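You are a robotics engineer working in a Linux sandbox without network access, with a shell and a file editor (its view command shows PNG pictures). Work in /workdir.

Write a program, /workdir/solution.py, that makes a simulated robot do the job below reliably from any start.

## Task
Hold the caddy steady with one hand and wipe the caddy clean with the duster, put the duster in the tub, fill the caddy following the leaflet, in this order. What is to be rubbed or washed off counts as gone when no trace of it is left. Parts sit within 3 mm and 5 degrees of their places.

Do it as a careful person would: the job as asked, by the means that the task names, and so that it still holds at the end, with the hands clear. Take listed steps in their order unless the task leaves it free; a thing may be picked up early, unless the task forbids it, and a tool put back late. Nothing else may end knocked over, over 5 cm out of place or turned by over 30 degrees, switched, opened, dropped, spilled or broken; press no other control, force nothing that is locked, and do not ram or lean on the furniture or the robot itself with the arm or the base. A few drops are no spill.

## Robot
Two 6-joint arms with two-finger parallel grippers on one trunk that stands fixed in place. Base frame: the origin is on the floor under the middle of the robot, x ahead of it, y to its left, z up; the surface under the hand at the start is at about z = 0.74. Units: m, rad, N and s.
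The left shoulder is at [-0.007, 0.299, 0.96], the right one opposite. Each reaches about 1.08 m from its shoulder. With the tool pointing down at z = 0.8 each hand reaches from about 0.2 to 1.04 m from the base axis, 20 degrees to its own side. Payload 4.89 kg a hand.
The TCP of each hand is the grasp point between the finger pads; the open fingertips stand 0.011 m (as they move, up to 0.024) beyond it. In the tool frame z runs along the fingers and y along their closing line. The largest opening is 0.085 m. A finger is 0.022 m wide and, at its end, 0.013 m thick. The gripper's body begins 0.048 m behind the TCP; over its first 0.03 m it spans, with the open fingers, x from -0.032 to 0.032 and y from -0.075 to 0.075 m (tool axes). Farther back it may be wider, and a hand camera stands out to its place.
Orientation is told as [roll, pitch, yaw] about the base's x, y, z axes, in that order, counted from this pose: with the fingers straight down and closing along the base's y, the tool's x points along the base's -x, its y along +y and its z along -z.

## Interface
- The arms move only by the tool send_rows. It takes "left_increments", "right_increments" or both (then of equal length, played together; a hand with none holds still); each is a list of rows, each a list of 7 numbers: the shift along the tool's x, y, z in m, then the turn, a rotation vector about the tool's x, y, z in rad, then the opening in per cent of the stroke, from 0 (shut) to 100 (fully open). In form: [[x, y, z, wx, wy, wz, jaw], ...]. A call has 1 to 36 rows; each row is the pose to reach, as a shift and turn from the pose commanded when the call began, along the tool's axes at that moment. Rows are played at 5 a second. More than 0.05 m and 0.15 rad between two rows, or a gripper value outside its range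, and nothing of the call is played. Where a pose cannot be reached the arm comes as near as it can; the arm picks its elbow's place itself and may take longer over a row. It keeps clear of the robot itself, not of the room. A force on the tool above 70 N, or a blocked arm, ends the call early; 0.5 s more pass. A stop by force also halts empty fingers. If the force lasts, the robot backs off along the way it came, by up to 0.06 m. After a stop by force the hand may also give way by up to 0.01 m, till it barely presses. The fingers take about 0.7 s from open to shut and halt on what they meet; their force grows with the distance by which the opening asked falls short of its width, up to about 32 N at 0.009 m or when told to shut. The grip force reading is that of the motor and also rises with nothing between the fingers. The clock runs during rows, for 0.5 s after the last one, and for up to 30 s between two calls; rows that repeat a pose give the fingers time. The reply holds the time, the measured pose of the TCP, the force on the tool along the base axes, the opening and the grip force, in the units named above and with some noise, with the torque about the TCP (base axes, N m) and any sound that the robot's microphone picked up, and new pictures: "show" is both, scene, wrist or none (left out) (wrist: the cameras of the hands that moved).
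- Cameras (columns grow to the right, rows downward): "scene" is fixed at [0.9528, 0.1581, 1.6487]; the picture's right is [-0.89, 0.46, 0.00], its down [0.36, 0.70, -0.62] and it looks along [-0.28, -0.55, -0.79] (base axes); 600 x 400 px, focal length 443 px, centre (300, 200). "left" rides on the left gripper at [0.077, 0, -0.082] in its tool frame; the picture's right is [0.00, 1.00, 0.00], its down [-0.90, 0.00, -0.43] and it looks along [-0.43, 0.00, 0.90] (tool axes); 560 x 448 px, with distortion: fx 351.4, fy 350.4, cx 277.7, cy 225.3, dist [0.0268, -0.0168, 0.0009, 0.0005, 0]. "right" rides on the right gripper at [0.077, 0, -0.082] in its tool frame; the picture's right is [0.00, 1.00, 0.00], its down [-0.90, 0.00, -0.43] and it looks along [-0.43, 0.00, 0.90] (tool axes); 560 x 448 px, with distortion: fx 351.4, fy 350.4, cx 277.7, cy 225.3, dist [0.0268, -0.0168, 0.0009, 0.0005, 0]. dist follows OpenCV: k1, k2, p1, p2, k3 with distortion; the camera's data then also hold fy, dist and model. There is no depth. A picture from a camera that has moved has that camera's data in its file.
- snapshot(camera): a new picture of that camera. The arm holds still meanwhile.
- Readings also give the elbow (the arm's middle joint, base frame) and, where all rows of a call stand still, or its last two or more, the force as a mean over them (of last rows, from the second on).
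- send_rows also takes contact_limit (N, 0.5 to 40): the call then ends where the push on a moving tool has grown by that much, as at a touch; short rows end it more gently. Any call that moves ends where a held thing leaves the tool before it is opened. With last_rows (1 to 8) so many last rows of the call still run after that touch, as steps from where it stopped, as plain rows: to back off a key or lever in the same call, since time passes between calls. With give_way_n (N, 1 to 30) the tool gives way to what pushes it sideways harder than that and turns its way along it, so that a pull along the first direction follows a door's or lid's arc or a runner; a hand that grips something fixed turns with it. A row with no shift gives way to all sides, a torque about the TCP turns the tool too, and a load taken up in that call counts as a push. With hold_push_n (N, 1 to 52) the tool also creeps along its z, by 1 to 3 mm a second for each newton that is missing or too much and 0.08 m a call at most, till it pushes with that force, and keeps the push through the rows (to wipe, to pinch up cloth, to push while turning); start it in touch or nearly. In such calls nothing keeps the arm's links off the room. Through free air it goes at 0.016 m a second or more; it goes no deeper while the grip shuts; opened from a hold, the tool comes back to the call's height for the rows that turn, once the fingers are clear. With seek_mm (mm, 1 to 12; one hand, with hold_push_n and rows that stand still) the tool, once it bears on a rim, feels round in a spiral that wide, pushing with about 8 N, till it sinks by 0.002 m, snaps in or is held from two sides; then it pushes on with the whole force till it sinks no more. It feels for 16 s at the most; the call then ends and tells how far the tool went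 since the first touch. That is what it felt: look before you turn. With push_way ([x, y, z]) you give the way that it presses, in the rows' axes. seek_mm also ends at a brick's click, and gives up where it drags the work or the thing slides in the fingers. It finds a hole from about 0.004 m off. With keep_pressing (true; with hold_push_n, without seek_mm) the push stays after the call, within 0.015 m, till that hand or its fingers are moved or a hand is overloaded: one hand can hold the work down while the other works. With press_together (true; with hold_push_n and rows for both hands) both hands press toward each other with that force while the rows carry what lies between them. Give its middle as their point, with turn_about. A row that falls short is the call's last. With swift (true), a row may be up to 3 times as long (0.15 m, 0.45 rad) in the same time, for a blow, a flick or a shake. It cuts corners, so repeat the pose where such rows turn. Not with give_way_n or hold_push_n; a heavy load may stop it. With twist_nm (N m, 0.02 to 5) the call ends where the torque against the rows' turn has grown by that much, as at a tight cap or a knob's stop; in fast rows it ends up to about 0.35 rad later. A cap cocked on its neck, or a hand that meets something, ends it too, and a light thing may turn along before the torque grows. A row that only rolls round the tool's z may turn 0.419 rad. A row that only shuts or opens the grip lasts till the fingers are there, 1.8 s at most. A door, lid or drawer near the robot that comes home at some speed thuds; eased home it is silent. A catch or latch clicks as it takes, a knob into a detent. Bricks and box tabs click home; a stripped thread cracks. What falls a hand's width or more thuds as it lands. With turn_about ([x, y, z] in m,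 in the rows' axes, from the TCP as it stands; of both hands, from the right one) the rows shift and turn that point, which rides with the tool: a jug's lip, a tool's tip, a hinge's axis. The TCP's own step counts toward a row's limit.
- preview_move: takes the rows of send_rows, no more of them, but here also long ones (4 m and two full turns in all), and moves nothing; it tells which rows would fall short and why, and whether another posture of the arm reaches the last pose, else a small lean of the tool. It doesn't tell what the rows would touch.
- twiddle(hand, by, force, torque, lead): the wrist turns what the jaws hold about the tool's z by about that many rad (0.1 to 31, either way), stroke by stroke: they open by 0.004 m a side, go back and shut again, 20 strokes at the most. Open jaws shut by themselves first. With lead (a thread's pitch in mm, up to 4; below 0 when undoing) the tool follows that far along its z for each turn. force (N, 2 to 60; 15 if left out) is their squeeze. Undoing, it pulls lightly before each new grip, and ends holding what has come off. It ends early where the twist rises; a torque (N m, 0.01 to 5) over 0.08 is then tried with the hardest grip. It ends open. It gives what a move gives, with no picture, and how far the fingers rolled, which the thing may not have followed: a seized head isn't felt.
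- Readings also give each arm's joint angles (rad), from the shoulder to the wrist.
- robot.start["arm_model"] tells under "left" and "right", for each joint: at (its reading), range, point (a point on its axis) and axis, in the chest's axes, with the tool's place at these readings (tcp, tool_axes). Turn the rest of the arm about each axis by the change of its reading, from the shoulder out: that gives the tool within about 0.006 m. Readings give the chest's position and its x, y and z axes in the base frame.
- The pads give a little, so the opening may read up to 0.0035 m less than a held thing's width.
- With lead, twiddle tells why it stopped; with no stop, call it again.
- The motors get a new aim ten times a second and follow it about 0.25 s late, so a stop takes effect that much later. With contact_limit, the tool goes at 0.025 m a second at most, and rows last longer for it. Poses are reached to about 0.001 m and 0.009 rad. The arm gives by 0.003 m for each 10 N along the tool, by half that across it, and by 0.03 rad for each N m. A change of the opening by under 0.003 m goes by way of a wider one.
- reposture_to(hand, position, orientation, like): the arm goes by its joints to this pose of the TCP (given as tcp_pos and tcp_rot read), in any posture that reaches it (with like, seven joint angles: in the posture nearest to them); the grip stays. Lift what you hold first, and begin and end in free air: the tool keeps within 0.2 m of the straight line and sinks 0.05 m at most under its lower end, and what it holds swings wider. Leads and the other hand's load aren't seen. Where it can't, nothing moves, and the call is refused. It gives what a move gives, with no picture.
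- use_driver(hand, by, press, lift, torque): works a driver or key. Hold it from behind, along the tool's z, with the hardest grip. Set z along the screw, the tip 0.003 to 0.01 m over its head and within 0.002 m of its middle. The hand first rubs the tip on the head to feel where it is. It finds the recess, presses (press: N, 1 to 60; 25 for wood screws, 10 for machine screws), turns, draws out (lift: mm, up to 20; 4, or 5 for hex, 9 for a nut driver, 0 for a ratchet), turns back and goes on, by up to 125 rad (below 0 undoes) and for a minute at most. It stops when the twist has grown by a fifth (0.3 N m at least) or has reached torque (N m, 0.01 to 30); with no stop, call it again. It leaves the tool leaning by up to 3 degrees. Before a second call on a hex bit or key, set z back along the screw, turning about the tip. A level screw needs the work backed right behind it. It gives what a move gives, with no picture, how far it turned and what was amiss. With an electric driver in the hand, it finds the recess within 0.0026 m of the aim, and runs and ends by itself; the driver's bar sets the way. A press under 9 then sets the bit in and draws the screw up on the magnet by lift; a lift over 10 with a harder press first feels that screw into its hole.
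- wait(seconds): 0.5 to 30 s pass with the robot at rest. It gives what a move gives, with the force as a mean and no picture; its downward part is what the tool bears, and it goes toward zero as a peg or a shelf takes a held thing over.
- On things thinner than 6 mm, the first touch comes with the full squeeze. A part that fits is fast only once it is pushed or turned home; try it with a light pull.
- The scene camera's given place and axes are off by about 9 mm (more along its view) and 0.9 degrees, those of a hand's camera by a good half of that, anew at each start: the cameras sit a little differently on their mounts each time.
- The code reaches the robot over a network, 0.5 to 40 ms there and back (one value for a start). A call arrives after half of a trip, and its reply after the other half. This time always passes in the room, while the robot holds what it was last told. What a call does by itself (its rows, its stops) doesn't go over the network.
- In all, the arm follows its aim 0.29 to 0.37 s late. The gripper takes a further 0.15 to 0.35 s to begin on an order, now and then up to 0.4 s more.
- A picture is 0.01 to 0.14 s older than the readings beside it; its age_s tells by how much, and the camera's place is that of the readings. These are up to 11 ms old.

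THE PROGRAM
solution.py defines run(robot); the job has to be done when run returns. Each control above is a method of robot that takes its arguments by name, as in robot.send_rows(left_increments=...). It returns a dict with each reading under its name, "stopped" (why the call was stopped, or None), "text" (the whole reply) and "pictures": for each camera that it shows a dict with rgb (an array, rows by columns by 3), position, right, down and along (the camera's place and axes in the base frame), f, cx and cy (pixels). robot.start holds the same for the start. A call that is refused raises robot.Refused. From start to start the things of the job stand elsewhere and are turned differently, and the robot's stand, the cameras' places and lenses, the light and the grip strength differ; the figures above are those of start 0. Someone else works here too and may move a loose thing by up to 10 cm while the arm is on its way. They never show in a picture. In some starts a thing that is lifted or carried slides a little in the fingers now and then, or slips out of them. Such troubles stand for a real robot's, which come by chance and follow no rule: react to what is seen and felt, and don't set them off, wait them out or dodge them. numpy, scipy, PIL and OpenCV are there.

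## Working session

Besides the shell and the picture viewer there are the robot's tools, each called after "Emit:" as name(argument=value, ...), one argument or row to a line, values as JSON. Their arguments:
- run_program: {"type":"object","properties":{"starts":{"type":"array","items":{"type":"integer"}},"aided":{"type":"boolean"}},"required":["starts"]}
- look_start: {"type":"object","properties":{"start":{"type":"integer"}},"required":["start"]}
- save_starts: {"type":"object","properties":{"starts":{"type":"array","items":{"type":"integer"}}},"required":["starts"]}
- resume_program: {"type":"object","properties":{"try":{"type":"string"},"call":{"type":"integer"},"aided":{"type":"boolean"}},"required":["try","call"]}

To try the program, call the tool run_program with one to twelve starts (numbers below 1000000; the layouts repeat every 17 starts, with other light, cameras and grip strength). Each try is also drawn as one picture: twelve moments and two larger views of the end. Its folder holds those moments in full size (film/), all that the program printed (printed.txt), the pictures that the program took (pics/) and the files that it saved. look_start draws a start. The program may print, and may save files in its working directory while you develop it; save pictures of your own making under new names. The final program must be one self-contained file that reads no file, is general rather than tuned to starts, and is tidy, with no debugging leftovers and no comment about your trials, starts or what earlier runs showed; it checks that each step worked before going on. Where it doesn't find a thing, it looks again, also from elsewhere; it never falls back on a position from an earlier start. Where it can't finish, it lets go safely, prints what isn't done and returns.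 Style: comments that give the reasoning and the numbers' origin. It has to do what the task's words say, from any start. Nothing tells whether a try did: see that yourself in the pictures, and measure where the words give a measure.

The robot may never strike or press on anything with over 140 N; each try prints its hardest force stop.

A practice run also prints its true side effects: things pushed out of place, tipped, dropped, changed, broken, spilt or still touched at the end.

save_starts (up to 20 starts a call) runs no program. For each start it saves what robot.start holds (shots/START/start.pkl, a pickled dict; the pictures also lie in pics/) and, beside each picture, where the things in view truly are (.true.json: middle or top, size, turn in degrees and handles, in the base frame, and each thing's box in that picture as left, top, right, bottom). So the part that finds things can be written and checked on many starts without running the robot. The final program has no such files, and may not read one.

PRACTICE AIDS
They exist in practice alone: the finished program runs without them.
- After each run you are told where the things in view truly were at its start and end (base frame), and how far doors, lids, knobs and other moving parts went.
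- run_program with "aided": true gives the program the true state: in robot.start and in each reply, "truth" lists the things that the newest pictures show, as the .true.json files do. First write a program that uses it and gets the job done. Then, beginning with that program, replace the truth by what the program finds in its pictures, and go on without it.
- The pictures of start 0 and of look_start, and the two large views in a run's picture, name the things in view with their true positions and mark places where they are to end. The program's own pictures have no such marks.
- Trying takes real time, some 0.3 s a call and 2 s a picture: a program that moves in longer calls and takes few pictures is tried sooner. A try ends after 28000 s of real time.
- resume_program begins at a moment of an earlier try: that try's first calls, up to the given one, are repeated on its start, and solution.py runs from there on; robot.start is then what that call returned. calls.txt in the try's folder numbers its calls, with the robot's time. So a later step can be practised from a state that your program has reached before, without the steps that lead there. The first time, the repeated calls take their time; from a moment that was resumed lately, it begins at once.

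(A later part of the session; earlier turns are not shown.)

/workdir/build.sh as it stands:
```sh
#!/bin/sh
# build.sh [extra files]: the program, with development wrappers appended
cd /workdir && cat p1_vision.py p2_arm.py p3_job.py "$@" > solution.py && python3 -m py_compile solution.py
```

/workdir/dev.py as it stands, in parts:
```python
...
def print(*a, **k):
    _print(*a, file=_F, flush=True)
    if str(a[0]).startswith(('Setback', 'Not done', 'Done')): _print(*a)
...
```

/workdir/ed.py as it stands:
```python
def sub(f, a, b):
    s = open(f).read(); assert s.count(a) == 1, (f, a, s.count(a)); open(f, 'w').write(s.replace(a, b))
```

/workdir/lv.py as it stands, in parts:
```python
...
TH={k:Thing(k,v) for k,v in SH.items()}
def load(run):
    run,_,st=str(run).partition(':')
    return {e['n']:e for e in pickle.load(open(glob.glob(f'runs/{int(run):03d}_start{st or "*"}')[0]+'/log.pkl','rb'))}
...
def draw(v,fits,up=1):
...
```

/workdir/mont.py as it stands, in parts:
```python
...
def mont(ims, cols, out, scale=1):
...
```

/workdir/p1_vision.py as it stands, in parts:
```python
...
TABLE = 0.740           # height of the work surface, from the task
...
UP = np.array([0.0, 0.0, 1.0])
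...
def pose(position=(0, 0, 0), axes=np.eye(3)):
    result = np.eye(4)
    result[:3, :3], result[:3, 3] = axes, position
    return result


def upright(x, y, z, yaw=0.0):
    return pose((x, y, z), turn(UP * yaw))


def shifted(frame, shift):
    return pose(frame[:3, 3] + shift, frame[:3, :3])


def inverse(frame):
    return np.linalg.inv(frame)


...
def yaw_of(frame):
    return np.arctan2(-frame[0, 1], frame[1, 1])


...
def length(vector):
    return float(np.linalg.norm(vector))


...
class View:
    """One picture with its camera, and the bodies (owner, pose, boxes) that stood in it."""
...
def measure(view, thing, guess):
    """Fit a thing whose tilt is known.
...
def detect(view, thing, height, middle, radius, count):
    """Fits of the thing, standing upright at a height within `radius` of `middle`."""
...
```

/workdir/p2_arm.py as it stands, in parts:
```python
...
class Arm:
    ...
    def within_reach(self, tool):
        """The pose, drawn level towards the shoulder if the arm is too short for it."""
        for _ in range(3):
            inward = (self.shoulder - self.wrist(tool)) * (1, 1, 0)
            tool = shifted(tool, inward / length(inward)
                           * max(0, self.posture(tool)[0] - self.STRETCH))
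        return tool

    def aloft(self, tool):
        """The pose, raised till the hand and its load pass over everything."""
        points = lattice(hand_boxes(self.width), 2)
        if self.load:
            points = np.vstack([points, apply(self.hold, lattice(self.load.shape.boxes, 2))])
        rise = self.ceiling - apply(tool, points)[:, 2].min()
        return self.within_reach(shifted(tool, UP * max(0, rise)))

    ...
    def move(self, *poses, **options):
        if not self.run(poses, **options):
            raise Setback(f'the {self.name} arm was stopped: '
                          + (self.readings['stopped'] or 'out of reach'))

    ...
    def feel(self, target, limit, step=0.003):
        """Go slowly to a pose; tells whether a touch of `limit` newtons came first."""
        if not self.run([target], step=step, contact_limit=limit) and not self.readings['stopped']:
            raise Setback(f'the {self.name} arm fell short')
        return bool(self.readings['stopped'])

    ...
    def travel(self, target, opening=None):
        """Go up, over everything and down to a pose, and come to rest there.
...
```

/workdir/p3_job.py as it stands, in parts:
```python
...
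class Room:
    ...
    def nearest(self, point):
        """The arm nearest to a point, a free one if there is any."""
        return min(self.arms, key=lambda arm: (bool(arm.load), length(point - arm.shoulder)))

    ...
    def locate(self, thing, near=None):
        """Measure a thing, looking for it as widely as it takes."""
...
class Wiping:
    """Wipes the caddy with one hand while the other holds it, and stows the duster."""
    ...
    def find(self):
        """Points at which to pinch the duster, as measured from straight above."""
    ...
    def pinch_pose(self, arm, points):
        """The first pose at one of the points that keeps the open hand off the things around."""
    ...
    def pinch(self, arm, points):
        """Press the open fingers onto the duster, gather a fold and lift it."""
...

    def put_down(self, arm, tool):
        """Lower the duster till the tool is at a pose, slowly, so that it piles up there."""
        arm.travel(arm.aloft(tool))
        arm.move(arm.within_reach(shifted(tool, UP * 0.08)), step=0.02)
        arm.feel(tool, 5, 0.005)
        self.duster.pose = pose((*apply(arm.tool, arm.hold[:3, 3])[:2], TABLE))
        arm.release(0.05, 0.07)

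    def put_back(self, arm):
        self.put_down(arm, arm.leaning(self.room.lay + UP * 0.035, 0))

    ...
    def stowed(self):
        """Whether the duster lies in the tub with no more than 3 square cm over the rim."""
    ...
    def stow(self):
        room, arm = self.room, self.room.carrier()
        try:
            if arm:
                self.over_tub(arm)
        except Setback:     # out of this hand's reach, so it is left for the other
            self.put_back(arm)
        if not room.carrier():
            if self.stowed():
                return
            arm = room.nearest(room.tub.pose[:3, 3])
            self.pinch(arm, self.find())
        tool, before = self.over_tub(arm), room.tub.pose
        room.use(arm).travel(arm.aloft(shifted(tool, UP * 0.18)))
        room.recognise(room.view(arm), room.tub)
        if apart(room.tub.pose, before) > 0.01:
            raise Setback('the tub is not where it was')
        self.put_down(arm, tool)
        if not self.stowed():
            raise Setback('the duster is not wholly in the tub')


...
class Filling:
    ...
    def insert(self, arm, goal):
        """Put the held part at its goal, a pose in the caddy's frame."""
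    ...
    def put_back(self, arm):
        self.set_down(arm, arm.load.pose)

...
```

Emit:
run_program(
  starts=[100,101,102,103,104,105,106,107,108,109],
  aided=false,
)

```text
start 100: the program ran to its end; ended at 629 s after 278 calls; force stops 0; side effects: none; picture: runs/032_start100/film.png
truly, at the start (base frame, m): caddy middle [0.726, 0.259, 0.781], turned -102.0 degrees; duster middle [0.724, 0.524, 0.747]; duster tub top [0.908, 0.443, 0.744], turned -87.0 degrees; pocket divider middle [0.963, 0.016, 0.783], turned -90.0 degrees; pocket divider middle [0.963, -0.07, 0.783], turned -90.0 degrees; tissue pack middle [0.779, -0.043, 0.778], turned -88.0 degrees; slotted lid middle [0.688, -0.047, 0.76], turned -88.0 degrees; sugar pot middle [0.887, -0.114, 0.797], turned -90.0 degrees; stirrer pot middle [0.887, 0.062, 0.797], turned -90.0 degrees; toothpick pot middle [0.887, -0.026, 0.797], turned -90.0 degrees; tissue tray middle [0.732, -0.045, 0.746], turned -88.0 degrees; tub middle [0.908, 0.443, 0.767], turned -87.0 degrees
truly, at the end (base frame, m): caddy middle [0.726, 0.26, 0.781], turned -102.0 degrees; duster middle [0.904, 0.448, 0.77]; pocket divider middle [0.703, 0.303, 0.782], turned -12.0 degrees; pocket divider middle [0.689, 0.229, 0.782], turned -12.0 degrees; tissue pack middle [0.758, 0.254, 0.777], turned -102.0 degrees; slotted lid middle [0.757, 0.253, 0.823], turned -102.0 degrees; sugar pot middle [0.711, 0.339, 0.796], turned -103.0 degrees; stirrer pot middle [0.695, 0.267, 0.796], turned -103.0 degrees; toothpick pot middle [0.681, 0.194, 0.796], turned -103.0 degrees
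Setback: the tissue pack is not where it was
Done.

start 101: the program ran to its end; ended at 297 s after 134 calls; force stops 0; side effects: none; picture: runs/032_start101/film.png
truly, at the start (base frame, m): caddy middle [0.687, -0.334, 0.781], turned -144.0 degrees; duster middle [0.883, -0.141, 0.747]; duster tub top [0.978, -0.329, 0.744], turned -134.0 degrees; pocket divider middle [0.691, -0.679, 0.783], turned -134.0 degrees; pocket divider middle [0.631, -0.741, 0.783], turned -134.0 degrees; tissue pack middle [0.527, -0.579, 0.778], turned -132.0 degrees; slotted lid middle [0.46, -0.518, 0.76], turned -132.0 degrees; sugar pot middle [0.545, -0.72, 0.797], turned -134.0 degrees; stirrer pot middle [0.668, -0.594, 0.797], turned -134.0 degrees; toothpick pot middle [0.606, -0.657, 0.797], turned -134.0 degrees; tissue tray middle [0.492, -0.548, 0.746], turned -132.0 degrees; pot tray middle [0.626, -0.676, 0.75], turned -134.0 degrees
truly, at the end (base frame, m): caddy middle [0.687, -0.334, 0.781], turned -144.0 degrees; duster middle [1.002, -0.312, 0.771]; duster tub top [0.978, -0.329, 0.744], turned -134.0 degrees; pocket divider middle [0.691, -0.679, 0.783], turned -134.0 degrees; pocket divider middle [0.631, -0.741, 0.783], turned -134.0 degrees; tissue pack middle [0.527, -0.579, 0.778], turned -132.0 degrees; slotted lid middle [0.46, -0.518, 0.76], turned -132.0 degrees; sugar pot middle [0.545, -0.72, 0.797], turned -134.0 degrees; stirrer pot middle [0.668, -0.594, 0.797], turned -134.0 degrees; toothpick pot middle [0.606, -0.657, 0.797], turned -134.0 degrees; tissue tray middle [0.492, -0.548, 0.746], turned -132.0 degrees; pot tray middle [0.626, -0.676, 0.75], turned -134.0 degrees
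Setback: the tub is not where it was
Setback: the duster is not wholly in the tub
Setback: the right hand cannot get at the duster
Setback: the right hand cannot get at the duster
Setback: the right hand cannot get at the duster
Setback: the right hand cannot get at the duster
Not done: put the duster in the tub, find the parts, put in the divider, put in the divider, put in the tissue pack, put in the lid, put in the purple pot, put in the orange pot, put in the green pot, check the lid, check the purple pot, check the orange pot, check the green pot, check the duster

start 102: the program ran to its end; ended at 623 s after 298 calls; force stops 0; side effects: none; picture: runs/032_start102/film.png
truly, at the start (base frame, m): caddy middle [0.708, -0.338, 0.781], turned -131.0 degrees; duster middle [0.883, -0.141, 0.747]; duster tub top [0.96, -0.336, 0.744], turned -134.0 degrees; pocket divider middle [0.685, -0.674, 0.783], turned -136.0 degrees; pocket divider middle [0.623, -0.733, 0.783], turned -136.0 degrees; tissue pack middle [0.525, -0.574, 0.778], turned -135.0 degrees; slotted lid middle [0.461, -0.51, 0.76], turned -135.0 degrees; sugar pot middle [0.538, -0.709, 0.797], turned -136.0 degrees; stirrer pot middle [0.665, -0.588, 0.797], turned -136.0 degrees; toothpick pot middle [0.601, -0.649, 0.797], turned -136.0 degrees
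truly, at the end (base frame, m): caddy middle [0.708, -0.338, 0.781], turned -131.0 degrees; duster middle [0.961, -0.338, 0.764]; pocket divider middle [0.709, -0.29, 0.782], turned -41.0 degrees; pocket divider middle [0.66, -0.346, 0.782], turned -41.0 degrees; tissue pack middle [0.732, -0.359, 0.777], turned -130.0 degrees; slotted lid middle [0.732, -0.359, 0.823], turned -131.0 degrees; sugar pot middle [0.733, -0.261, 0.796], turned -132.0 degrees; stirrer pot middle [0.684, -0.317, 0.796], turned -134.0 degrees; toothpick pot middle [0.635, -0.374, 0.796], turned -132.0 degrees; tissue tray middle [0.492, -0.541, 0.746], turned -135.0 degrees; pot tray middle [0.621, -0.669, 0.75], turned -136.0 degrees
Setback: the lid slipped out of the right hand
Done.

start 103: the program ran to its end; ended at 663 s after 289 calls; force stops 0; side effects: none; picture: runs/032_start103/film.png
truly, at the start (base frame, m): caddy middle [0.752, 0.224, 0.781], turned -88.0 degrees; duster middle [0.724, 0.524, 0.747]; duster tub top [0.923, 0.45, 0.744], turned -89.0 degrees; pocket divider middle [0.963, 0.008, 0.783], turned -90.0 degrees; pocket divider middle [0.963, -0.078, 0.783], turned -90.0 degrees; tissue pack middle [0.776, -0.035, 0.778], turned -89.0 degrees; slotted lid middle [0.685, -0.036, 0.76], turned -89.0 degrees; sugar pot middle [0.888, -0.124, 0.797], turned -90.0 degrees; stirrer pot middle [0.886, 0.052, 0.797], turned -90.0 degrees; toothpick pot middle [0.887, -0.036, 0.797], turned -90.0 degrees; tissue tray middle [0.729, -0.036, 0.746], turned -89.0 degrees; pot tray middle [0.915, -0.035, 0.75], turned -90.0 degrees
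truly, at the end (base frame, m): caddy middle [0.752, 0.223, 0.781], turned -88.0 degrees; duster middle [0.928, 0.442, 0.769]; pocket divider middle [0.719, 0.259, 0.782], turned 2.0 degrees; pocket divider middle [0.722, 0.185, 0.782], turned 2.0 degrees; tissue pack middle [0.783, 0.226, 0.777], turned -87.0 degrees; slotted lid middle [0.783, 0.225, 0.823], turned -88.0 degrees; sugar pot middle [0.717, 0.296, 0.796], turned -89.0 degrees; stirrer pot middle [0.721, 0.223, 0.796], turned -88.0 degrees; toothpick pot middle [0.723, 0.148, 0.796], turned -87.0 degrees
Done.

start 104: the program ran to its end; ended at 657 s after 284 calls; force stops 0; side effects: none; picture: runs/032_start104/film.png
truly, at the start (base frame, m): caddy middle [0.741, 0.253, 0.781], turned -103.0 degrees; duster middle [0.724, 0.524, 0.747]; duster tub top [0.922, 0.483, 0.744], turned -94.0 degrees; pocket divider middle [0.953, 0.008, 0.783], turned -90.0 degrees; pocket divider middle [0.953, -0.078, 0.783], turned -90.0 degrees; tissue pack middle [0.777, -0.035, 0.778], turned -90.0 degrees; slotted lid middle [0.686, -0.035, 0.76], turned -90.0 degrees; sugar pot middle [0.877, -0.123, 0.797], turned -90.0 degrees; stirrer pot middle [0.877, 0.053, 0.797], turned -90.0 degrees; toothpick pot middle [0.877, -0.035, 0.797], turned -90.0 degrees
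truly, at the end (base frame, m): caddy middle [0.74, 0.252, 0.781], turned -103.0 degrees; duster middle [0.927, 0.482, 0.77]; duster tub top [0.922, 0.483, 0.744], turned -94.0 degrees; pocket divider middle [0.718, 0.295, 0.782], turned -13.0 degrees; pocket divider middle [0.702, 0.223, 0.782], turned -13.0 degrees; tissue pack middle [0.771, 0.246, 0.777], turned -103.0 degrees; slotted lid middle [0.771, 0.245, 0.823], turned -103.0 degrees; sugar pot middle [0.727, 0.332, 0.796], turned -103.0 degrees; stirrer pot middle [0.71, 0.259, 0.796], turned -103.0 degrees; toothpick pot middle [0.693, 0.187, 0.796], turned -103.0 degrees
Setback: the lid slipped out of the left hand
Done.

start 105: the program ran to its end; ended at 626 s after 273 calls; force stops 0; side effects: none; picture: runs/032_start105/film.png
truly, at the start (base frame, m): caddy middle [0.748, 0.259, 0.781], turned -92.0 degrees; duster middle [0.724, 0.524, 0.747]; duster tub top [0.91, 0.463, 0.744], turned -89.0 degrees; pocket divider middle [0.962, 0.016, 0.783], turned -92.0 degrees; pocket divider middle [0.958, -0.07, 0.783], turned -92.0 degrees; tissue pack middle [0.777, -0.035, 0.778], turned -90.0 degrees; slotted lid middle [0.686, -0.035, 0.76], turned -90.0 degrees; sugar pot middle [0.881, -0.112, 0.797], turned -92.0 degrees; stirrer pot middle [0.888, 0.064, 0.797], turned -92.0 degrees; toothpick pot middle [0.884, -0.024, 0.797], turned -92.0 degrees
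truly, at the end (base frame, m): caddy middle [0.748, 0.259, 0.781], turned -92.0 degrees; duster middle [0.906, 0.465, 0.769]; pocket divider middle [0.719, 0.296, 0.782], turned -2.0 degrees; pocket divider middle [0.717, 0.222, 0.782], turned -2.0 degrees; tissue pack middle [0.779, 0.259, 0.777], turned -91.0 degrees; slotted lid middle [0.779, 0.257, 0.823], turned -91.0 degrees; sugar pot middle [0.718, 0.334, 0.796], turned -93.0 degrees; stirrer pot middle [0.717, 0.259, 0.796], turned -93.0 degrees; toothpick pot middle [0.715, 0.185, 0.796], turned -93.0 degrees
Done.

start 106: the program ran to its end; ended at 633 s after 267 calls; force stops 0; side effects: none; picture: runs/032_start106/film.png
truly, at the start (base frame, m): caddy middle [0.758, 0.244, 0.781], turned -84.0 degrees; duster middle [0.724, 0.524, 0.747]; duster tub top [0.959, 0.438, 0.744], turned -90.0 degrees; pocket divider middle [0.953, 0.008, 0.783], turned -90.0 degrees; pocket divider middle [0.953, -0.078, 0.783], turned -90.0 degrees; tissue pack middle [0.777, -0.035, 0.778], turned -90.0 degrees; slotted lid middle [0.686, -0.035, 0.76], turned -90.0 degrees; sugar pot middle [0.877, -0.123, 0.797], turned -90.0 degrees; stirrer pot middle [0.877, 0.053, 0.797], turned -90.0 degrees; toothpick pot middle [0.877, -0.035, 0.797], turned -90.0 degrees
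truly, at the end (base frame, m): caddy middle [0.758, 0.244, 0.781], turned -83.0 degrees; duster middle [0.967, 0.434, 0.77]; duster tub top [0.959, 0.438, 0.744], turned -90.0 degrees; pocket divider middle [0.723, 0.277, 0.782], turned 7.0 degrees; pocket divider middle [0.732, 0.204, 0.782], turned 7.0 degrees; tissue pack middle [0.789, 0.248, 0.777], turned -83.0 degrees; slotted lid middle [0.789, 0.248, 0.823], turned -83.0 degrees; sugar pot middle [0.717, 0.314, 0.796], turned -85.0 degrees; stirrer pot middle [0.727, 0.241, 0.796], turned -79.0 degrees; toothpick pot middle [0.735, 0.166, 0.796], turned -83.0 degrees
Done.

start 107: the program ran to its end; ended at 636 s after 273 calls; force stops 0; side effects: none; picture: runs/032_start107/film.png
truly, at the start (base frame, m): caddy middle [0.726, 0.27, 0.781], turned -102.0 degrees; duster middle [0.724, 0.524, 0.747]; duster tub top [0.906, 0.471, 0.744], turned -90.0 degrees; pocket divider middle [0.953, 0.008, 0.783], turned -90.0 degrees; pocket divider middle [0.953, -0.078, 0.783], turned -90.0 degrees; tissue pack middle [0.777, -0.035, 0.778], turned -90.0 degrees; slotted lid middle [0.686, -0.035, 0.76], turned -90.0 degrees; sugar pot middle [0.877, -0.123, 0.797], turned -90.0 degrees; stirrer pot middle [0.877, 0.053, 0.797], turned -90.0 degrees; toothpick pot middle [0.877, -0.035, 0.797], turned -90.0 degrees
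truly, at the end (base frame, m): caddy middle [0.726, 0.27, 0.781], turned -102.0 degrees; duster middle [0.913, 0.464, 0.768]; tissue pack middle [0.757, 0.264, 0.777], turned -102.0 degrees; slotted lid middle [0.757, 0.263, 0.823], turned -102.0 degrees; sugar pot middle [0.71, 0.35, 0.796], turned -101.0 degrees; stirrer pot middle [0.696, 0.277, 0.796], turned -102.0 degrees; toothpick pot middle [0.681, 0.204, 0.796], turned -102.0 degrees
Done.

start 108: the program ran to its end; ended at 616 s after 271 calls; force stops 0; side effects: none; picture: runs/032_start108/film.png
truly, at the start (base frame, m): caddy middle [0.741, 0.289, 0.781], turned -81.0 degrees; duster middle [0.724, 0.524, 0.747]; duster tub top [0.92, 0.448, 0.744], turned -91.0 degrees; pocket divider middle [0.953, 0.008, 0.783], turned -90.0 degrees; pocket divider middle [0.953, -0.078, 0.783], turned -90.0 degrees; tissue pack middle [0.777, -0.035, 0.778], turned -90.0 degrees; slotted lid middle [0.686, -0.035, 0.76], turned -90.0 degrees; sugar pot middle [0.877, -0.123, 0.797], turned -90.0 degrees; stirrer pot middle [0.877, 0.053, 0.797], turned -90.0 degrees; toothpick pot middle [0.877, -0.035, 0.797], turned -90.0 degrees
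truly, at the end (base frame, m): caddy middle [0.74, 0.288, 0.781], turned -81.0 degrees; duster middle [0.922, 0.447, 0.77]; duster tub top [0.92, 0.448, 0.744], turned -91.0 degrees; tissue pack middle [0.772, 0.293, 0.777], turned -80.0 degrees; slotted lid middle [0.771, 0.293, 0.823], turned -81.0 degrees; sugar pot middle [0.697, 0.356, 0.796], turned -81.0 degrees; stirrer pot middle [0.71, 0.283, 0.796], turned -81.0 degrees; toothpick pot middle [0.72, 0.209, 0.796], turned -81.0 degrees
Done.

start 109: the program ran to its end; ended at 719 s after 338 calls; force stops 0; side effects: none; picture: runs/032_start109/film.png
truly, at the start (base frame, m): caddy middle [0.728, 0.244, 0.781], turned -73.0 degrees; duster middle [0.724, 0.524, 0.747]; duster tub top [0.915, 0.483, 0.744], turned -91.0 degrees; pocket divider middle [0.953, 0.008, 0.783], turned -90.0 degrees; pocket divider middle [0.953, -0.078, 0.783], turned -90.0 degrees; tissue pack middle [0.777, -0.035, 0.778], turned -90.0 degrees; slotted lid middle [0.686, -0.035, 0.76], turned -90.0 degrees; sugar pot middle [0.877, -0.123, 0.797], turned -90.0 degrees; stirrer pot middle [0.877, 0.053, 0.797], turned -90.0 degrees; toothpick pot middle [0.877, -0.035, 0.797], turned -90.0 degrees; tub middle [0.915, 0.483, 0.767], turned -91.0 degrees; tea towel middle [0.754, 0.812, 0.758]
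truly, at the end (base frame, m): caddy middle [0.725, 0.243, 0.781], turned -73.0 degrees; duster middle [0.918, 0.482, 0.768]; pocket divider middle [0.684, 0.269, 0.782], turned -163.0 degrees; pocket divider middle [0.707, 0.199, 0.782], turned 17.0 degrees; tissue pack middle [0.754, 0.253, 0.777], turned -72.0 degrees; slotted lid middle [0.755, 0.252, 0.823], turned -73.0 degrees; sugar pot middle [0.674, 0.305, 0.796], turned -72.0 degrees; stirrer pot middle [0.696, 0.233, 0.796], turned -73.0 degrees; toothpick pot middle [0.717, 0.162, 0.796], turned -73.0 degrees
Setback: the lid does not go in
Done.
```

View /workdir/runs/032_start101/film.png

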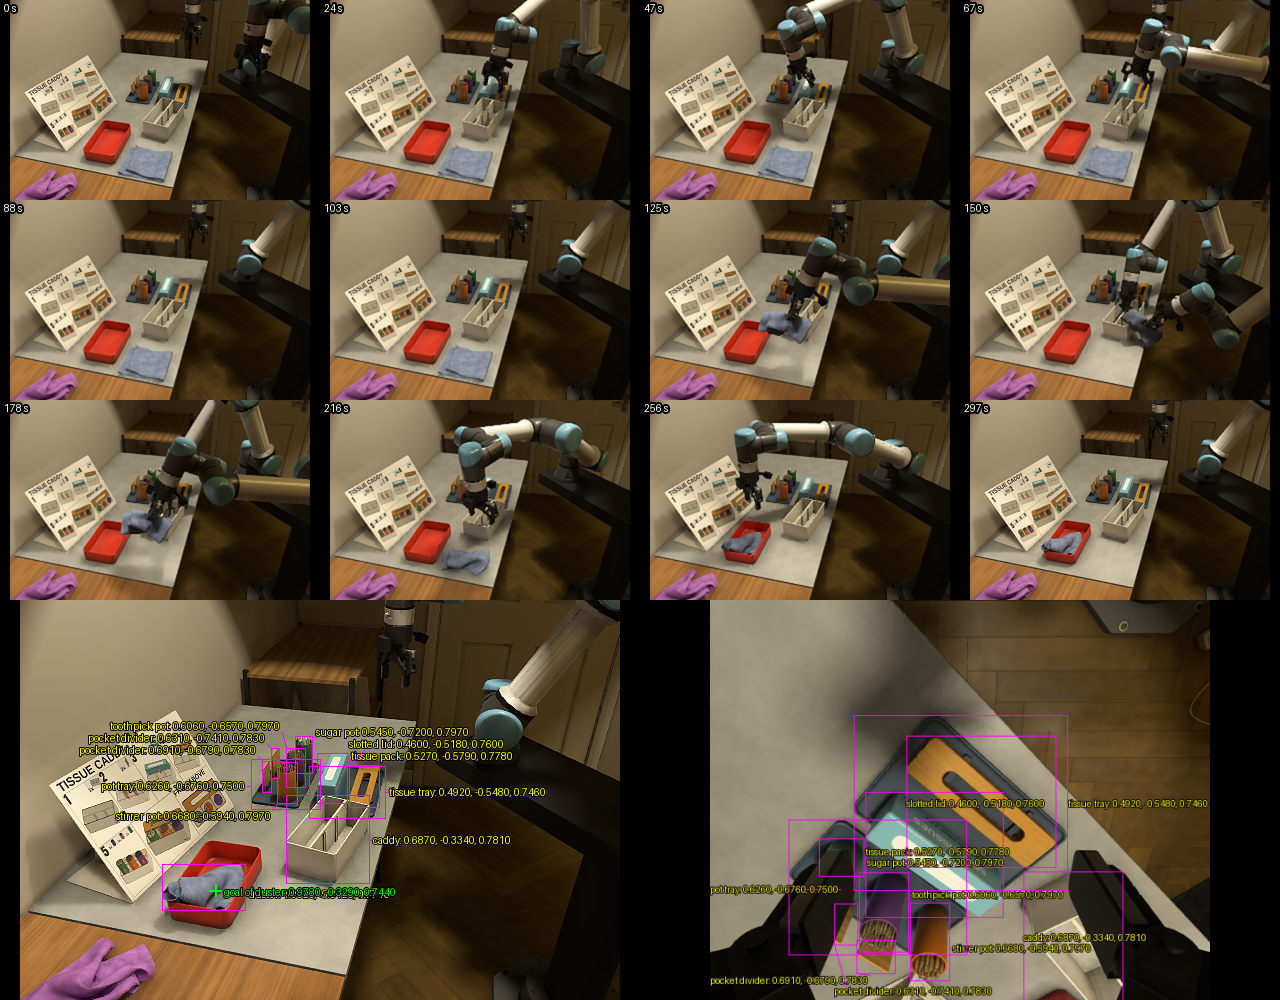

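```bash
cd /workdir; cp solution.py my/final_032.py; ls runs/032_start101/pics | grep png | tr '\n' ' '; tail -45 runs/032_start101/calls.txt | tr '\n' ';'; cat mont.py
```

```text
000_left.png 000_right.png 000_scene.png 001_scene.png 005_right.png 008_right.png 011_right.png 015_right.png 018_right.png 024_left.png 027_left.png 031_left.png 034_left.png 040_right.png 041_scene.png 043_right.png 049_left.png 061_right.png 065_right.png 088_right.png 099_right.png 101_right.png 103_right.png 106_right.png 108_right.png 116_right.png 118_right.png 126_right.png 129_right.png 131_right.png 133_right.png 135_right.png 137_right.png 139_right.png 141_right.png 144_right.png 146_right.png 148_right.png 150_right.png 152_right.png 154_right.png 156_right.png 159_right.png 161_right.png 163_right.png 90 236.3 s snapshot;91 238.8 s send_rows;92 238.8 s snapshot;93 241.2 s send_rows;94 243.1 s send_rows;95 247.2 s send_rows;96 248.7 s send_rows;97 251.0 s send_rows;98 253.9 s send_rows;99 253.9 s snapshot;100 256.3 s send_rows;101 256.4 s snapshot;102 258.1 s send_rows;103 258.2 s snapshot;104 260.0 s send_rows;105 260.0 s snapshot;106 262.0 s send_rows;107 262.0 s snapshot;108 264.2 s send_rows;109 264.2 s snapshot;110 267.0 s send_rows;111 267.0 s snapshot;112 268.9 s send_rows;113 268.9 s snapshot;114 270.9 s send_rows;115 270.9 s snapshot;116 272.9 s send_rows;117 273.0 s snapshot;118 275.4 s send_rows;119 275.4 s snapshot;120 277.3 s send_rows;121 277.3 s snapshot;122 279.3 s send_rows;123 279.3 s snapshot;124 281.5 s send_rows;125 281.6 s snapshot;126 284.7 s send_rows;127 284.8 s snapshot;128 286.7 s send_rows;129 286.7 s snapshot;130 288.7 s send_rows;131 288.7 s snapshot;132 290.7 s send_rows;133 290.8 s snapshot;134 297.2 s send_rows;import cv2, numpy as np, sys
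def mont(ims, cols, out, scale=1):
    h=max(i.shape[0] for i in ims); w=max(i.shape[1] for i in ims)
    rows=(len(ims)+cols-1)//cols
    M=np.zeros((rows*h,cols*w,3),np.uint8)
    for k,i in enumerate(ims):
        if i.ndim==2: i=np.dstack([i]*3)
        M[(k//cols)*h:(k//cols)*h+i.shape[0],(k%cols)*w:(k%cols)*w+i.shape[1]]=i
    if scale!=1: M=cv2.resize(M,None,fx=scale,fy=scale,interpolation=cv2.INTER_CUBIC if scale>1 else cv2.INTER_AREA)
    cv2.imwrite(out,M)
if __name__=='__main__':
    out=sys.argv[1]; cols=int(sys.argv[2]); sc=float(sys.argv[3])
    ims=[]
    for f in sys.argv[4:]:
        i=cv2.imread(f); cv2.putText(i,f[-28:],(3,12),0,0.4,(0,255,255),1); ims.append(i)
    mont(ims,cols,out,sc)
```

```bash
cd /workdir/runs/032_start101/pics; python3 /workdir/mont.py /workdir/my/a.png 3 0.8 088_right.png 099_right.png 103_right.png 108_right.png 116_right.png 118_right.png 126_right.png 129_right.png 133_right.png
```

```text
(no output)
```

View /workdir/my/a.png

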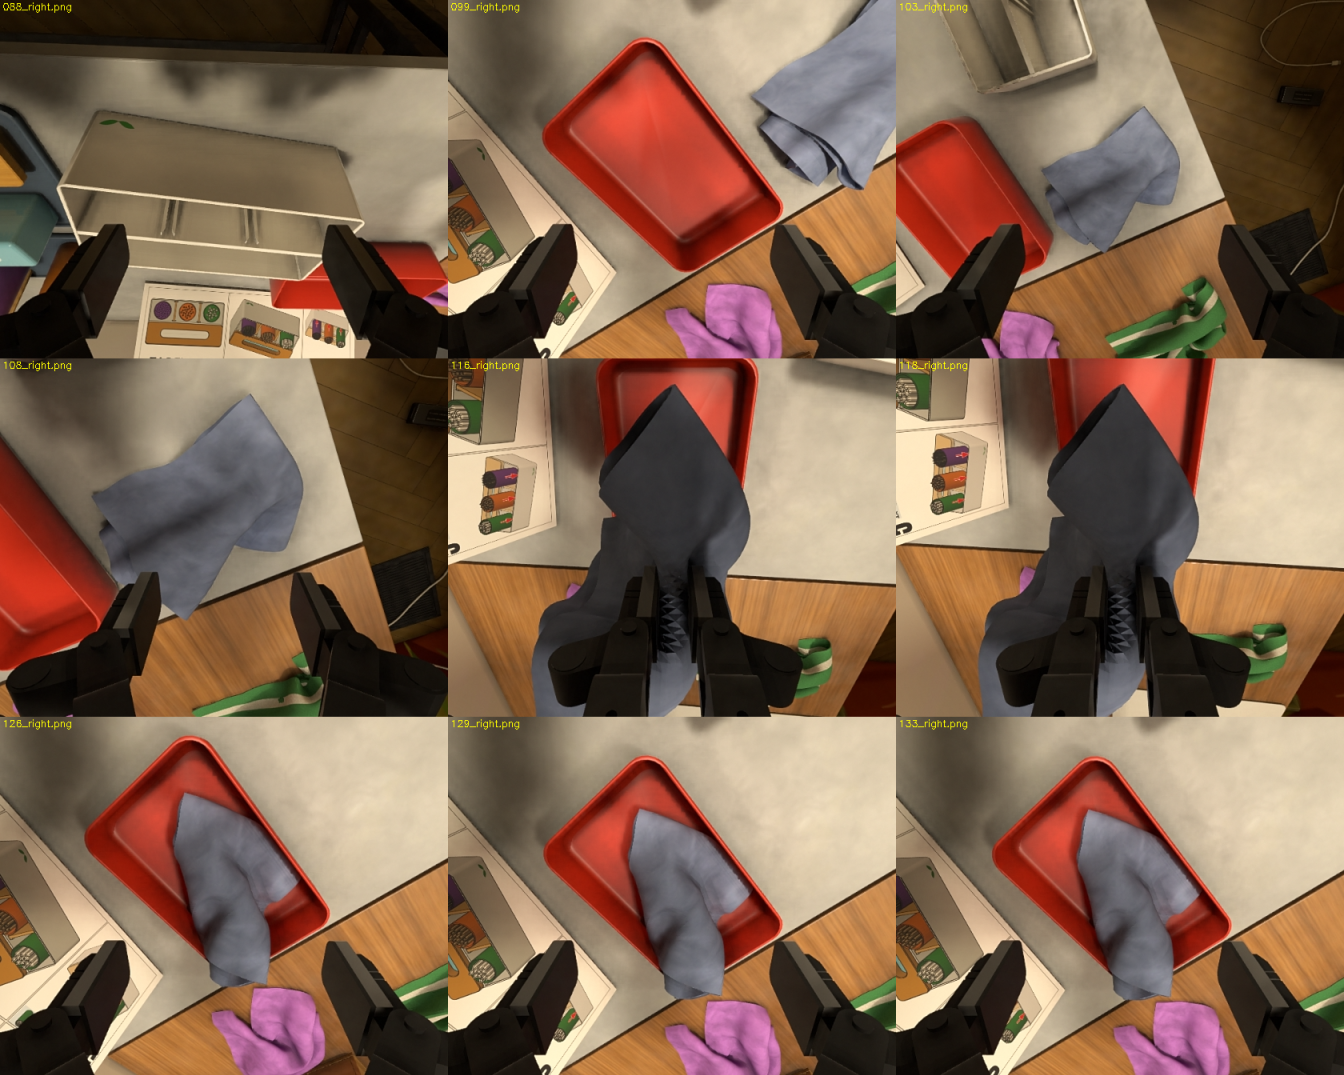

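```bash
cd /workdir; cat runs/032_start101/pics/116_right.json; cat > t22.py <<'E'
import json
from lv import *
D='runs/032_start101/pics/'
def pic(n):
    j=json.load(open(D+n+'.json')); j=j.get('camera',j) if isinstance(j.get('camera'),dict) else j
    j['rgb']=cv2.imread(D+n+'.png')[:,:,::-1]; return j
tub=TH['tub']; true=upright(0.978,-0.329,TABLE,np.radians(-44))
def f(P): return '%.1f %.1f %.1f %.1f'%(*(1000*(inverse(true)@P)[:3,3]),np.degrees(yaw_of(inverse(true)@P)))
v=View(pic('099_right'),pose()); fit=measure(v,tub,true); print(f(fit.pose),fit.worth); P=fit.pose; ims=[]
for n in ('116_right','118_right'):
    v=View(pic(n),pose())
    fit=measure(v,tub,P); print(n,f(fit.pose),'sup %.2f sh %.2f col %.2f w %.2f sp %.1f'%(fit.support,fit.share,fit.colour,fit.worth,1000*fit.spread))
    fits=[('tub',fit.pose,(0,255,0))]
    for x in detect(v,tub,TABLE,P[:3,3],0.14,2): print('   det',f(x.pose),'sup %.2f sh %.2f col %.2f w %.2f sp %.1f'%(x.support,x.share,x.colour,x.worth,1000*x.spread))
    ims.append(draw(v,fits))
mont(ims,2,'my/a.png')
E
python3 t22.py
```

```text
{"position": [0.8965, -0.3838, 1.0654], "right": [-0.708, 0.7019, -0.0779], "down": [0.5793, 0.6403, 0.5044], "along": [0.4039, 0.312, -0.86], "f": 351.4, "cx": 277.7, "cy": 225.3, "fy": 350.4, "dist": [0.0268, -0.0168, 0.0009, 0.0005, 0], "model": "radial", "age_s": 0.101}-6.2 1.7 0.0 -0.6 0.4623310502226733
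116_right -4.7 0.6 0.0 -0.7 sup 0.11 sh 0.82 col 0.14 w 0.06 sp 0.9
   det 1.1 14.5 0.0 -4.7 sup 0.07 sh 1.00 col 0.33 w 0.05 sp 1.1
   det 39.6 -33.0 0.0 89.6 sup 0.25 sh 1.00 col 0.37 w 0.19 sp 0.3
118_right -1.4 -7.3 0.0 -3.5 sup 0.09 sh 0.77 col 0.18 w 0.05 sp 0.9
   det 39.9 -6.7 0.0 89.5 sup 0.21 sh 1.00 col 0.38 w 0.16 sp 0.6
   det 0.8 30.9 0.0 -4.3 sup 0.08 sh 1.00 col 0.34 w 0.06 sp 1.0
```

```bash
cd /workdir; cat > my/e41.py <<'E'
import sys; sys.path.insert(0, '/workdir')
from ed import sub
sub('p3_job.py', '''    def put_down(self, arm, tool):
        """Lower the duster till the tool is at a pose, slowly, so that it piles up there."""
        arm.travel(arm.aloft(tool))
        arm.move(arm.within_reach(shifted(tool, UP * 0.08)), step=0.02)
        arm.feel(tool, 5, 0.005)
''', '''    def put_down(self, arm, tool, shifts=()):
        """Lower the duster, slowly, so that it piles up, and draw it about by level shifts."""
        arm.travel(arm.aloft(tool))
        arm.move(arm.within_reach(shifted(tool, UP * 0.08)), step=0.02)
        arm.feel(tool, 5, 0.005)
        tool = arm.aim
        for shift in shifts:
            arm.feel(arm.within_reach(shifted(tool, shift)), 3, 0.005)
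''')
sub('p3_job.py', """        self.put_down(arm, tool)
        if not self.stowed():
""", """        # Drawing it to either end and side of the tub pulls its corners in over the rim.
        self.put_down(arm, tool, np.array([(0.02, 0.05, 0), (-0.02, 0.05, 0), (-0.02, -0.05, 0),
                                           (0.02, -0.05, 0), (0, 0, 0)]) @ before[:3, :3].T)
        if not self.stowed():
""")
E
python3 my/e41.py
cat > stowt.py <<'E'

# ---- development only: stow the duster several times, from pinches off its middle
import zlib
_job = job
def job(room, wiping, filling):
    s = _job(room, wiping, filling)
    rng = np.random.default_rng(zlib.crc32(np.asarray(room.robot.start['pictures']['scene']['rgb']).tobytes()))
    def first():
        room.locate(room.tub); pts = wiping.find(); room.lay = pts[0]
        arm = room.nearest(room.tub.pose[:3, 3])
        wiping.pinch(arm, pts); wiping.put_back(arm)
    def second():
        pts = wiping.find(); arm = room.nearest(room.tub.pose[:3, 3]); k = min(len(pts) - 1, int(rng.integers(8, 22)))
        _print('off centre', round(1000 * length(pts[k] - pts[0])))
        tool = wiping.pinch_pose(arm, pts[k:]); pp = wiping.pinch_pose
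        wiping.pinch_pose = lambda a, p: tool
        try: wiping.pinch(arm, pts)
        finally: wiping.pinch_pose = pp
    return s[:1] + [('first', first), ('second', second), s[2]]
_st = Wiping.stowed
def _stowed(self):
    r = _st(self); _print('stowed', r); return r
Wiping.stowed = _stowed
E
./build.sh dev.py stowt.py
```

```text
(no output)
```

Emit:
run_program(
  starts=[101,102,9,16,26,33,103,106],
  aided=true,
)

```text
start 101: the program ran to its end; ended at 193 s after 73 calls; force stops 0; side effects: none; picture: runs/033_start101/film.png
truly, at the start (base frame, m): caddy middle [0.687, -0.334, 0.781], turned -144.0 degrees; duster middle [0.883, -0.141, 0.747]; duster tub top [0.978, -0.329, 0.744], turned -134.0 degrees; pocket divider middle [0.691, -0.679, 0.783], turned -134.0 degrees; pocket divider middle [0.631, -0.741, 0.783], turned -134.0 degrees; tissue pack middle [0.527, -0.579, 0.778], turned -132.0 degrees; slotted lid middle [0.46, -0.518, 0.76], turned -132.0 degrees; sugar pot middle [0.545, -0.72, 0.797], turned -134.0 degrees; stirrer pot middle [0.668, -0.594, 0.797], turned -134.0 degrees; toothpick pot middle [0.606, -0.657, 0.797], turned -134.0 degrees; tissue tray middle [0.492, -0.548, 0.746], turned -132.0 degrees; pot tray middle [0.626, -0.676, 0.75], turned -134.0 degrees
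truly, at the end (base frame, m): caddy middle [0.687, -0.334, 0.781], turned -144.0 degrees; duster middle [0.973, -0.339, 0.762]; pocket divider middle [0.691, -0.679, 0.783], turned -134.0 degrees; pocket divider middle [0.631, -0.741, 0.783], turned -134.0 degrees; tissue pack middle [0.527, -0.579, 0.778], turned -132.0 degrees; slotted lid middle [0.46, -0.518, 0.76], turned -132.0 degrees; sugar pot middle [0.545, -0.72, 0.797], turned -134.0 degrees; stirrer pot middle [0.668, -0.594, 0.797], turned -134.0 degrees; toothpick pot middle [0.606, -0.657, 0.797], turned -134.0 degrees; tissue tray middle [0.492, -0.548, 0.746], turned -132.0 degrees; pot tray middle [0.626, -0.676, 0.75], turned -134.0 degrees
off centre 29
stowed True
Done.

start 102: the program ran to its end; ended at 193 s after 75 calls; force stops 0; side effects: none; picture: runs/033_start102/film.png
truly, at the start (base frame, m): caddy middle [0.708, -0.338, 0.781], turned -131.0 degrees; duster middle [0.883, -0.141, 0.747]; duster tub top [0.96, -0.336, 0.744], turned -134.0 degrees; pocket divider middle [0.685, -0.674, 0.783], turned -136.0 degrees; pocket divider middle [0.623, -0.733, 0.783], turned -136.0 degrees; tissue pack middle [0.525, -0.574, 0.778], turned -135.0 degrees; slotted lid middle [0.461, -0.51, 0.76], turned -135.0 degrees; sugar pot middle [0.538, -0.709, 0.797], turned -136.0 degrees; stirrer pot middle [0.665, -0.588, 0.797], turned -136.0 degrees; toothpick pot middle [0.601, -0.649, 0.797], turned -136.0 degrees
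truly, at the end (base frame, m): caddy middle [0.708, -0.338, 0.781], turned -131.0 degrees; duster middle [0.964, -0.336, 0.765]; pocket divider middle [0.685, -0.674, 0.783], turned -136.0 degrees; pocket divider middle [0.623, -0.733, 0.783], turned -136.0 degrees; tissue pack middle [0.525, -0.574, 0.778], turned -135.0 degrees; slotted lid middle [0.461, -0.51, 0.76], turned -135.0 degrees; sugar pot middle [0.538, -0.709, 0.797], turned -136.0 degrees; stirrer pot middle [0.665, -0.588, 0.797], turned -136.0 degrees; toothpick pot middle [0.601, -0.649, 0.797], turned -136.0 degrees; tissue tray middle [0.492, -0.541, 0.746], turned -135.0 degrees; pot tray middle [0.621, -0.669, 0.75], turned -136.0 degrees
off centre 23
stowed True
Done.

start 9: the program ran to its end; ended at 192 s after 75 calls; force stops 0; side effects: none; picture: runs/033_start9/film.png
truly, at the start (base frame, m): caddy middle [0.704, -0.332, 0.781], turned -137.0 degrees; duster middle [0.883, -0.141, 0.747]; duster tub top [0.975, -0.316, 0.744], turned -131.0 degrees; pocket divider middle [0.68, -0.668, 0.783], turned -135.0 degrees; pocket divider middle [0.619, -0.729, 0.783], turned -135.0 degrees; tissue pack middle [0.525, -0.574, 0.778], turned -135.0 degrees; slotted lid middle [0.461, -0.51, 0.76], turned -135.0 degrees; sugar pot middle [0.533, -0.707, 0.797], turned -135.0 degrees; stirrer pot middle [0.658, -0.582, 0.797], turned -135.0 degrees; toothpick pot middle [0.596, -0.645, 0.797], turned -135.0 degrees; tissue tray middle [0.492, -0.541, 0.746], turned -135.0 degrees; pot tray middle [0.615, -0.664, 0.75], turned -135.0 degrees
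truly, at the end (base frame, m): caddy middle [0.704, -0.332, 0.781], turned -137.0 degrees; duster middle [0.963, -0.33, 0.764]; duster tub top [0.975, -0.316, 0.744], turned -131.0 degrees; pocket divider middle [0.68, -0.668, 0.783], turned -135.0 degrees; pocket divider middle [0.619, -0.729, 0.783], turned -135.0 degrees; tissue pack middle [0.525, -0.574, 0.778], turned -135.0 degrees; slotted lid middle [0.461, -0.51, 0.76], turned -135.0 degrees; sugar pot middle [0.533, -0.707, 0.797], turned -135.0 degrees; stirrer pot middle [0.658, -0.582, 0.797], turned -135.0 degrees; toothpick pot middle [0.596, -0.645, 0.797], turned -135.0 degrees; tissue tray middle [0.492, -0.541, 0.746], turned -135.0 degrees; pot tray middle [0.615, -0.664, 0.75], turned -135.0 degrees
off centre 25
stowed True
Done.

start 16: the program ran to its end; ended at 196 s after 75 calls; force stops 0; side effects: none; picture: runs/033_start16/film.png
truly, at the start (base frame, m): caddy middle [0.687, -0.334, 0.781], turned -144.0 degrees; duster middle [0.883, -0.141, 0.747]; duster tub top [0.978, -0.329, 0.744], turned -134.0 degrees; pocket divider middle [0.691, -0.679, 0.783], turned -134.0 degrees; pocket divider middle [0.631, -0.741, 0.783], turned -134.0 degrees; tissue pack middle [0.527, -0.579, 0.778], turned -132.0 degrees; slotted lid middle [0.46, -0.518, 0.76], turned -132.0 degrees; sugar pot middle [0.545, -0.72, 0.797], turned -134.0 degrees; stirrer pot middle [0.668, -0.594, 0.797], turned -134.0 degrees; toothpick pot middle [0.606, -0.657, 0.797], turned -134.0 degrees
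truly, at the end (base frame, m): caddy middle [0.687, -0.334, 0.781], turned -144.0 degrees; duster middle [0.993, -0.315, 0.763]; duster tub top [0.982, -0.319, 0.744], turned -134.0 degrees; pocket divider middle [0.691, -0.679, 0.783], turned -134.0 degrees; pocket divider middle [0.631, -0.741, 0.783], turned -134.0 degrees; tissue pack middle [0.527, -0.579, 0.778], turned -132.0 degrees; slotted lid middle [0.46, -0.518, 0.76], turned -132.0 degrees; sugar pot middle [0.545, -0.72, 0.797], turned -134.0 degrees; stirrer pot middle [0.668, -0.594, 0.797], turned -134.0 degrees; toothpick pot middle [0.606, -0.657, 0.797], turned -134.0 degrees; tissue tray middle [0.492, -0.548, 0.746], turned -132.0 degrees; pot tray middle [0.626, -0.676, 0.75], turned -134.0 degrees
off centre 20
stowed True
Done.

start 26: the program ran to its end; ended at 192 s after 77 calls; force stops 0; side effects: none; picture: runs/033_start26/film.png
truly, at the start (base frame, m): caddy middle [0.704, -0.332, 0.781], turned -137.0 degrees; duster middle [0.883, -0.141, 0.747]; duster tub top [0.975, -0.316, 0.744], turned -131.0 degrees; pocket divider middle [0.68, -0.668, 0.783], turned -135.0 degrees; pocket divider middle [0.619, -0.729, 0.783], turned -135.0 degrees; tissue pack middle [0.525, -0.574, 0.778], turned -135.0 degrees; slotted lid middle [0.461, -0.51, 0.76], turned -135.0 degrees; sugar pot middle [0.533, -0.707, 0.797], turned -135.0 degrees; stirrer pot middle [0.658, -0.582, 0.797], turned -135.0 degrees; toothpick pot middle [0.596, -0.645, 0.797], turned -135.0 degrees; tissue tray middle [0.492, -0.541, 0.746], turned -135.0 degrees; pot tray middle [0.615, -0.664, 0.75], turned -135.0 degrees
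truly, at the end (base frame, m): caddy middle [0.704, -0.332, 0.781], turned -137.0 degrees; duster middle [0.977, -0.32, 0.771]; pocket divider middle [0.68, -0.668, 0.783], turned -135.0 degrees; pocket divider middle [0.619, -0.729, 0.783], turned -135.0 degrees; tissue pack middle [0.525, -0.574, 0.778], turned -135.0 degrees; slotted lid middle [0.461, -0.51, 0.76], turned -135.0 degrees; sugar pot middle [0.533, -0.707, 0.797], turned -135.0 degrees; stirrer pot middle [0.658, -0.582, 0.797], turned -135.0 degrees; toothpick pot middle [0.596, -0.645, 0.797], turned -135.0 degrees; tissue tray middle [0.492, -0.541, 0.746], turned -135.0 degrees; pot tray middle [0.615, -0.664, 0.75], turned -135.0 degrees
off centre 26
stowed True
Done.

start 33: the program ran to its end; ended at 190 s after 75 calls; force stops 0; side effects: none; picture: runs/033_start33/film.png
truly, at the start (base frame, m): caddy middle [0.687, -0.334, 0.781], turned -144.0 degrees; duster middle [0.883, -0.141, 0.747]; duster tub top [0.978, -0.329, 0.744], turned -134.0 degrees; pocket divider middle [0.691, -0.679, 0.783], turned -134.0 degrees; pocket divider middle [0.631, -0.741, 0.783], turned -134.0 degrees; tissue pack middle [0.527, -0.579, 0.778], turned -132.0 degrees; slotted lid middle [0.46, -0.518, 0.76], turned -132.0 degrees; sugar pot middle [0.545, -0.72, 0.797], turned -134.0 degrees; stirrer pot middle [0.668, -0.594, 0.797], turned -134.0 degrees; toothpick pot middle [0.606, -0.657, 0.797], turned -134.0 degrees; tissue tray middle [0.492, -0.548, 0.746], turned -132.0 degrees; pot tray middle [0.626, -0.676, 0.75], turned -134.0 degrees
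truly, at the end (base frame, m): caddy middle [0.687, -0.334, 0.781], turned -144.0 degrees; duster middle [0.975, -0.333, 0.769]; pocket divider middle [0.691, -0.679, 0.783], turned -134.0 degrees; pocket divider middle [0.631, -0.741, 0.783], turned -134.0 degrees; tissue pack middle [0.527, -0.579, 0.778], turned -132.0 degrees; slotted lid middle [0.46, -0.518, 0.76], turned -132.0 degrees; sugar pot middle [0.545, -0.72, 0.797], turned -134.0 degrees; stirrer pot middle [0.668, -0.594, 0.797], turned -134.0 degrees; toothpick pot middle [0.606, -0.657, 0.797], turned -134.0 degrees; tissue tray middle [0.492, -0.548, 0.746], turned -132.0 degrees; pot tray middle [0.626, -0.676, 0.75], turned -134.0 degrees
off centre 23
stowed True
Done.

start 103: the program ran to its end; ended at 195 s after 75 calls; force stops 0; side effects: none; picture: runs/033_start103/film.png
truly, at the start (base frame, m): caddy middle [0.752, 0.224, 0.781], turned -88.0 degrees; duster middle [0.724, 0.524, 0.747]; duster tub top [0.923, 0.45, 0.744], turned -89.0 degrees; pocket divider middle [0.963, 0.008, 0.783], turned -90.0 degrees; pocket divider middle [0.963, -0.078, 0.783], turned -90.0 degrees; tissue pack middle [0.776, -0.035, 0.778], turned -89.0 degrees; slotted lid middle [0.685, -0.036, 0.76], turned -89.0 degrees; sugar pot middle [0.888, -0.124, 0.797], turned -90.0 degrees; stirrer pot middle [0.886, 0.052, 0.797], turned -90.0 degrees; toothpick pot middle [0.887, -0.036, 0.797], turned -90.0 degrees; tissue tray middle [0.729, -0.036, 0.746], turned -89.0 degrees; pot tray middle [0.915, -0.035, 0.75], turned -90.0 degrees
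truly, at the end (base frame, m): caddy middle [0.752, 0.224, 0.781], turned -88.0 degrees; duster middle [0.92, 0.436, 0.762]; duster tub top [0.923, 0.45, 0.744], turned -89.0 degrees; pocket divider middle [0.963, 0.008, 0.783], turned -90.0 degrees; pocket divider middle [0.963, -0.078, 0.783], turned -90.0 degrees; tissue pack middle [0.776, -0.035, 0.778], turned -89.0 degrees; slotted lid middle [0.685, -0.036, 0.76], turned -89.0 degrees; sugar pot middle [0.888, -0.124, 0.797], turned -90.0 degrees; stirrer pot middle [0.886, 0.052, 0.797], turned -90.0 degrees; toothpick pot middle [0.887, -0.036, 0.797], turned -90.0 degrees
off centre 21
stowed True
Done.

start 106: the program ran to its end; ended at 196 s after 75 calls; force stops 0; side effects: none; picture: runs/033_start106/film.png
truly, at the start (base frame, m): caddy middle [0.758, 0.244, 0.781], turned -84.0 degrees; duster middle [0.724, 0.524, 0.747]; duster tub top [0.959, 0.438, 0.744], turned -90.0 degrees; pocket divider middle [0.953, 0.008, 0.783], turned -90.0 degrees; pocket divider middle [0.953, -0.078, 0.783], turned -90.0 degrees; tissue pack middle [0.777, -0.035, 0.778], turned -90.0 degrees; slotted lid middle [0.686, -0.035, 0.76], turned -90.0 degrees; sugar pot middle [0.877, -0.123, 0.797], turned -90.0 degrees; stirrer pot middle [0.877, 0.053, 0.797], turned -90.0 degrees; toothpick pot middle [0.877, -0.035, 0.797], turned -90.0 degrees
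truly, at the end (base frame, m): caddy middle [0.758, 0.244, 0.781], turned -84.0 degrees; duster middle [0.964, 0.446, 0.77]; duster tub top [0.959, 0.438, 0.744], turned -90.0 degrees; pocket divider middle [0.953, 0.008, 0.783], turned -90.0 degrees; pocket divider middle [0.953, -0.078, 0.783], turned -90.0 degrees; tissue pack middle [0.777, -0.035, 0.778], turned -90.0 degrees; slotted lid middle [0.686, -0.035, 0.76], turned -90.0 degrees; sugar pot middle [0.877, -0.123, 0.797], turned -90.0 degrees; stirrer pot middle [0.877, 0.053, 0.797], turned -90.0 degrees; toothpick pot middle [0.877, -0.035, 0.797], turned -90.0 degrees
off centre 23
stowed True
Done.
```

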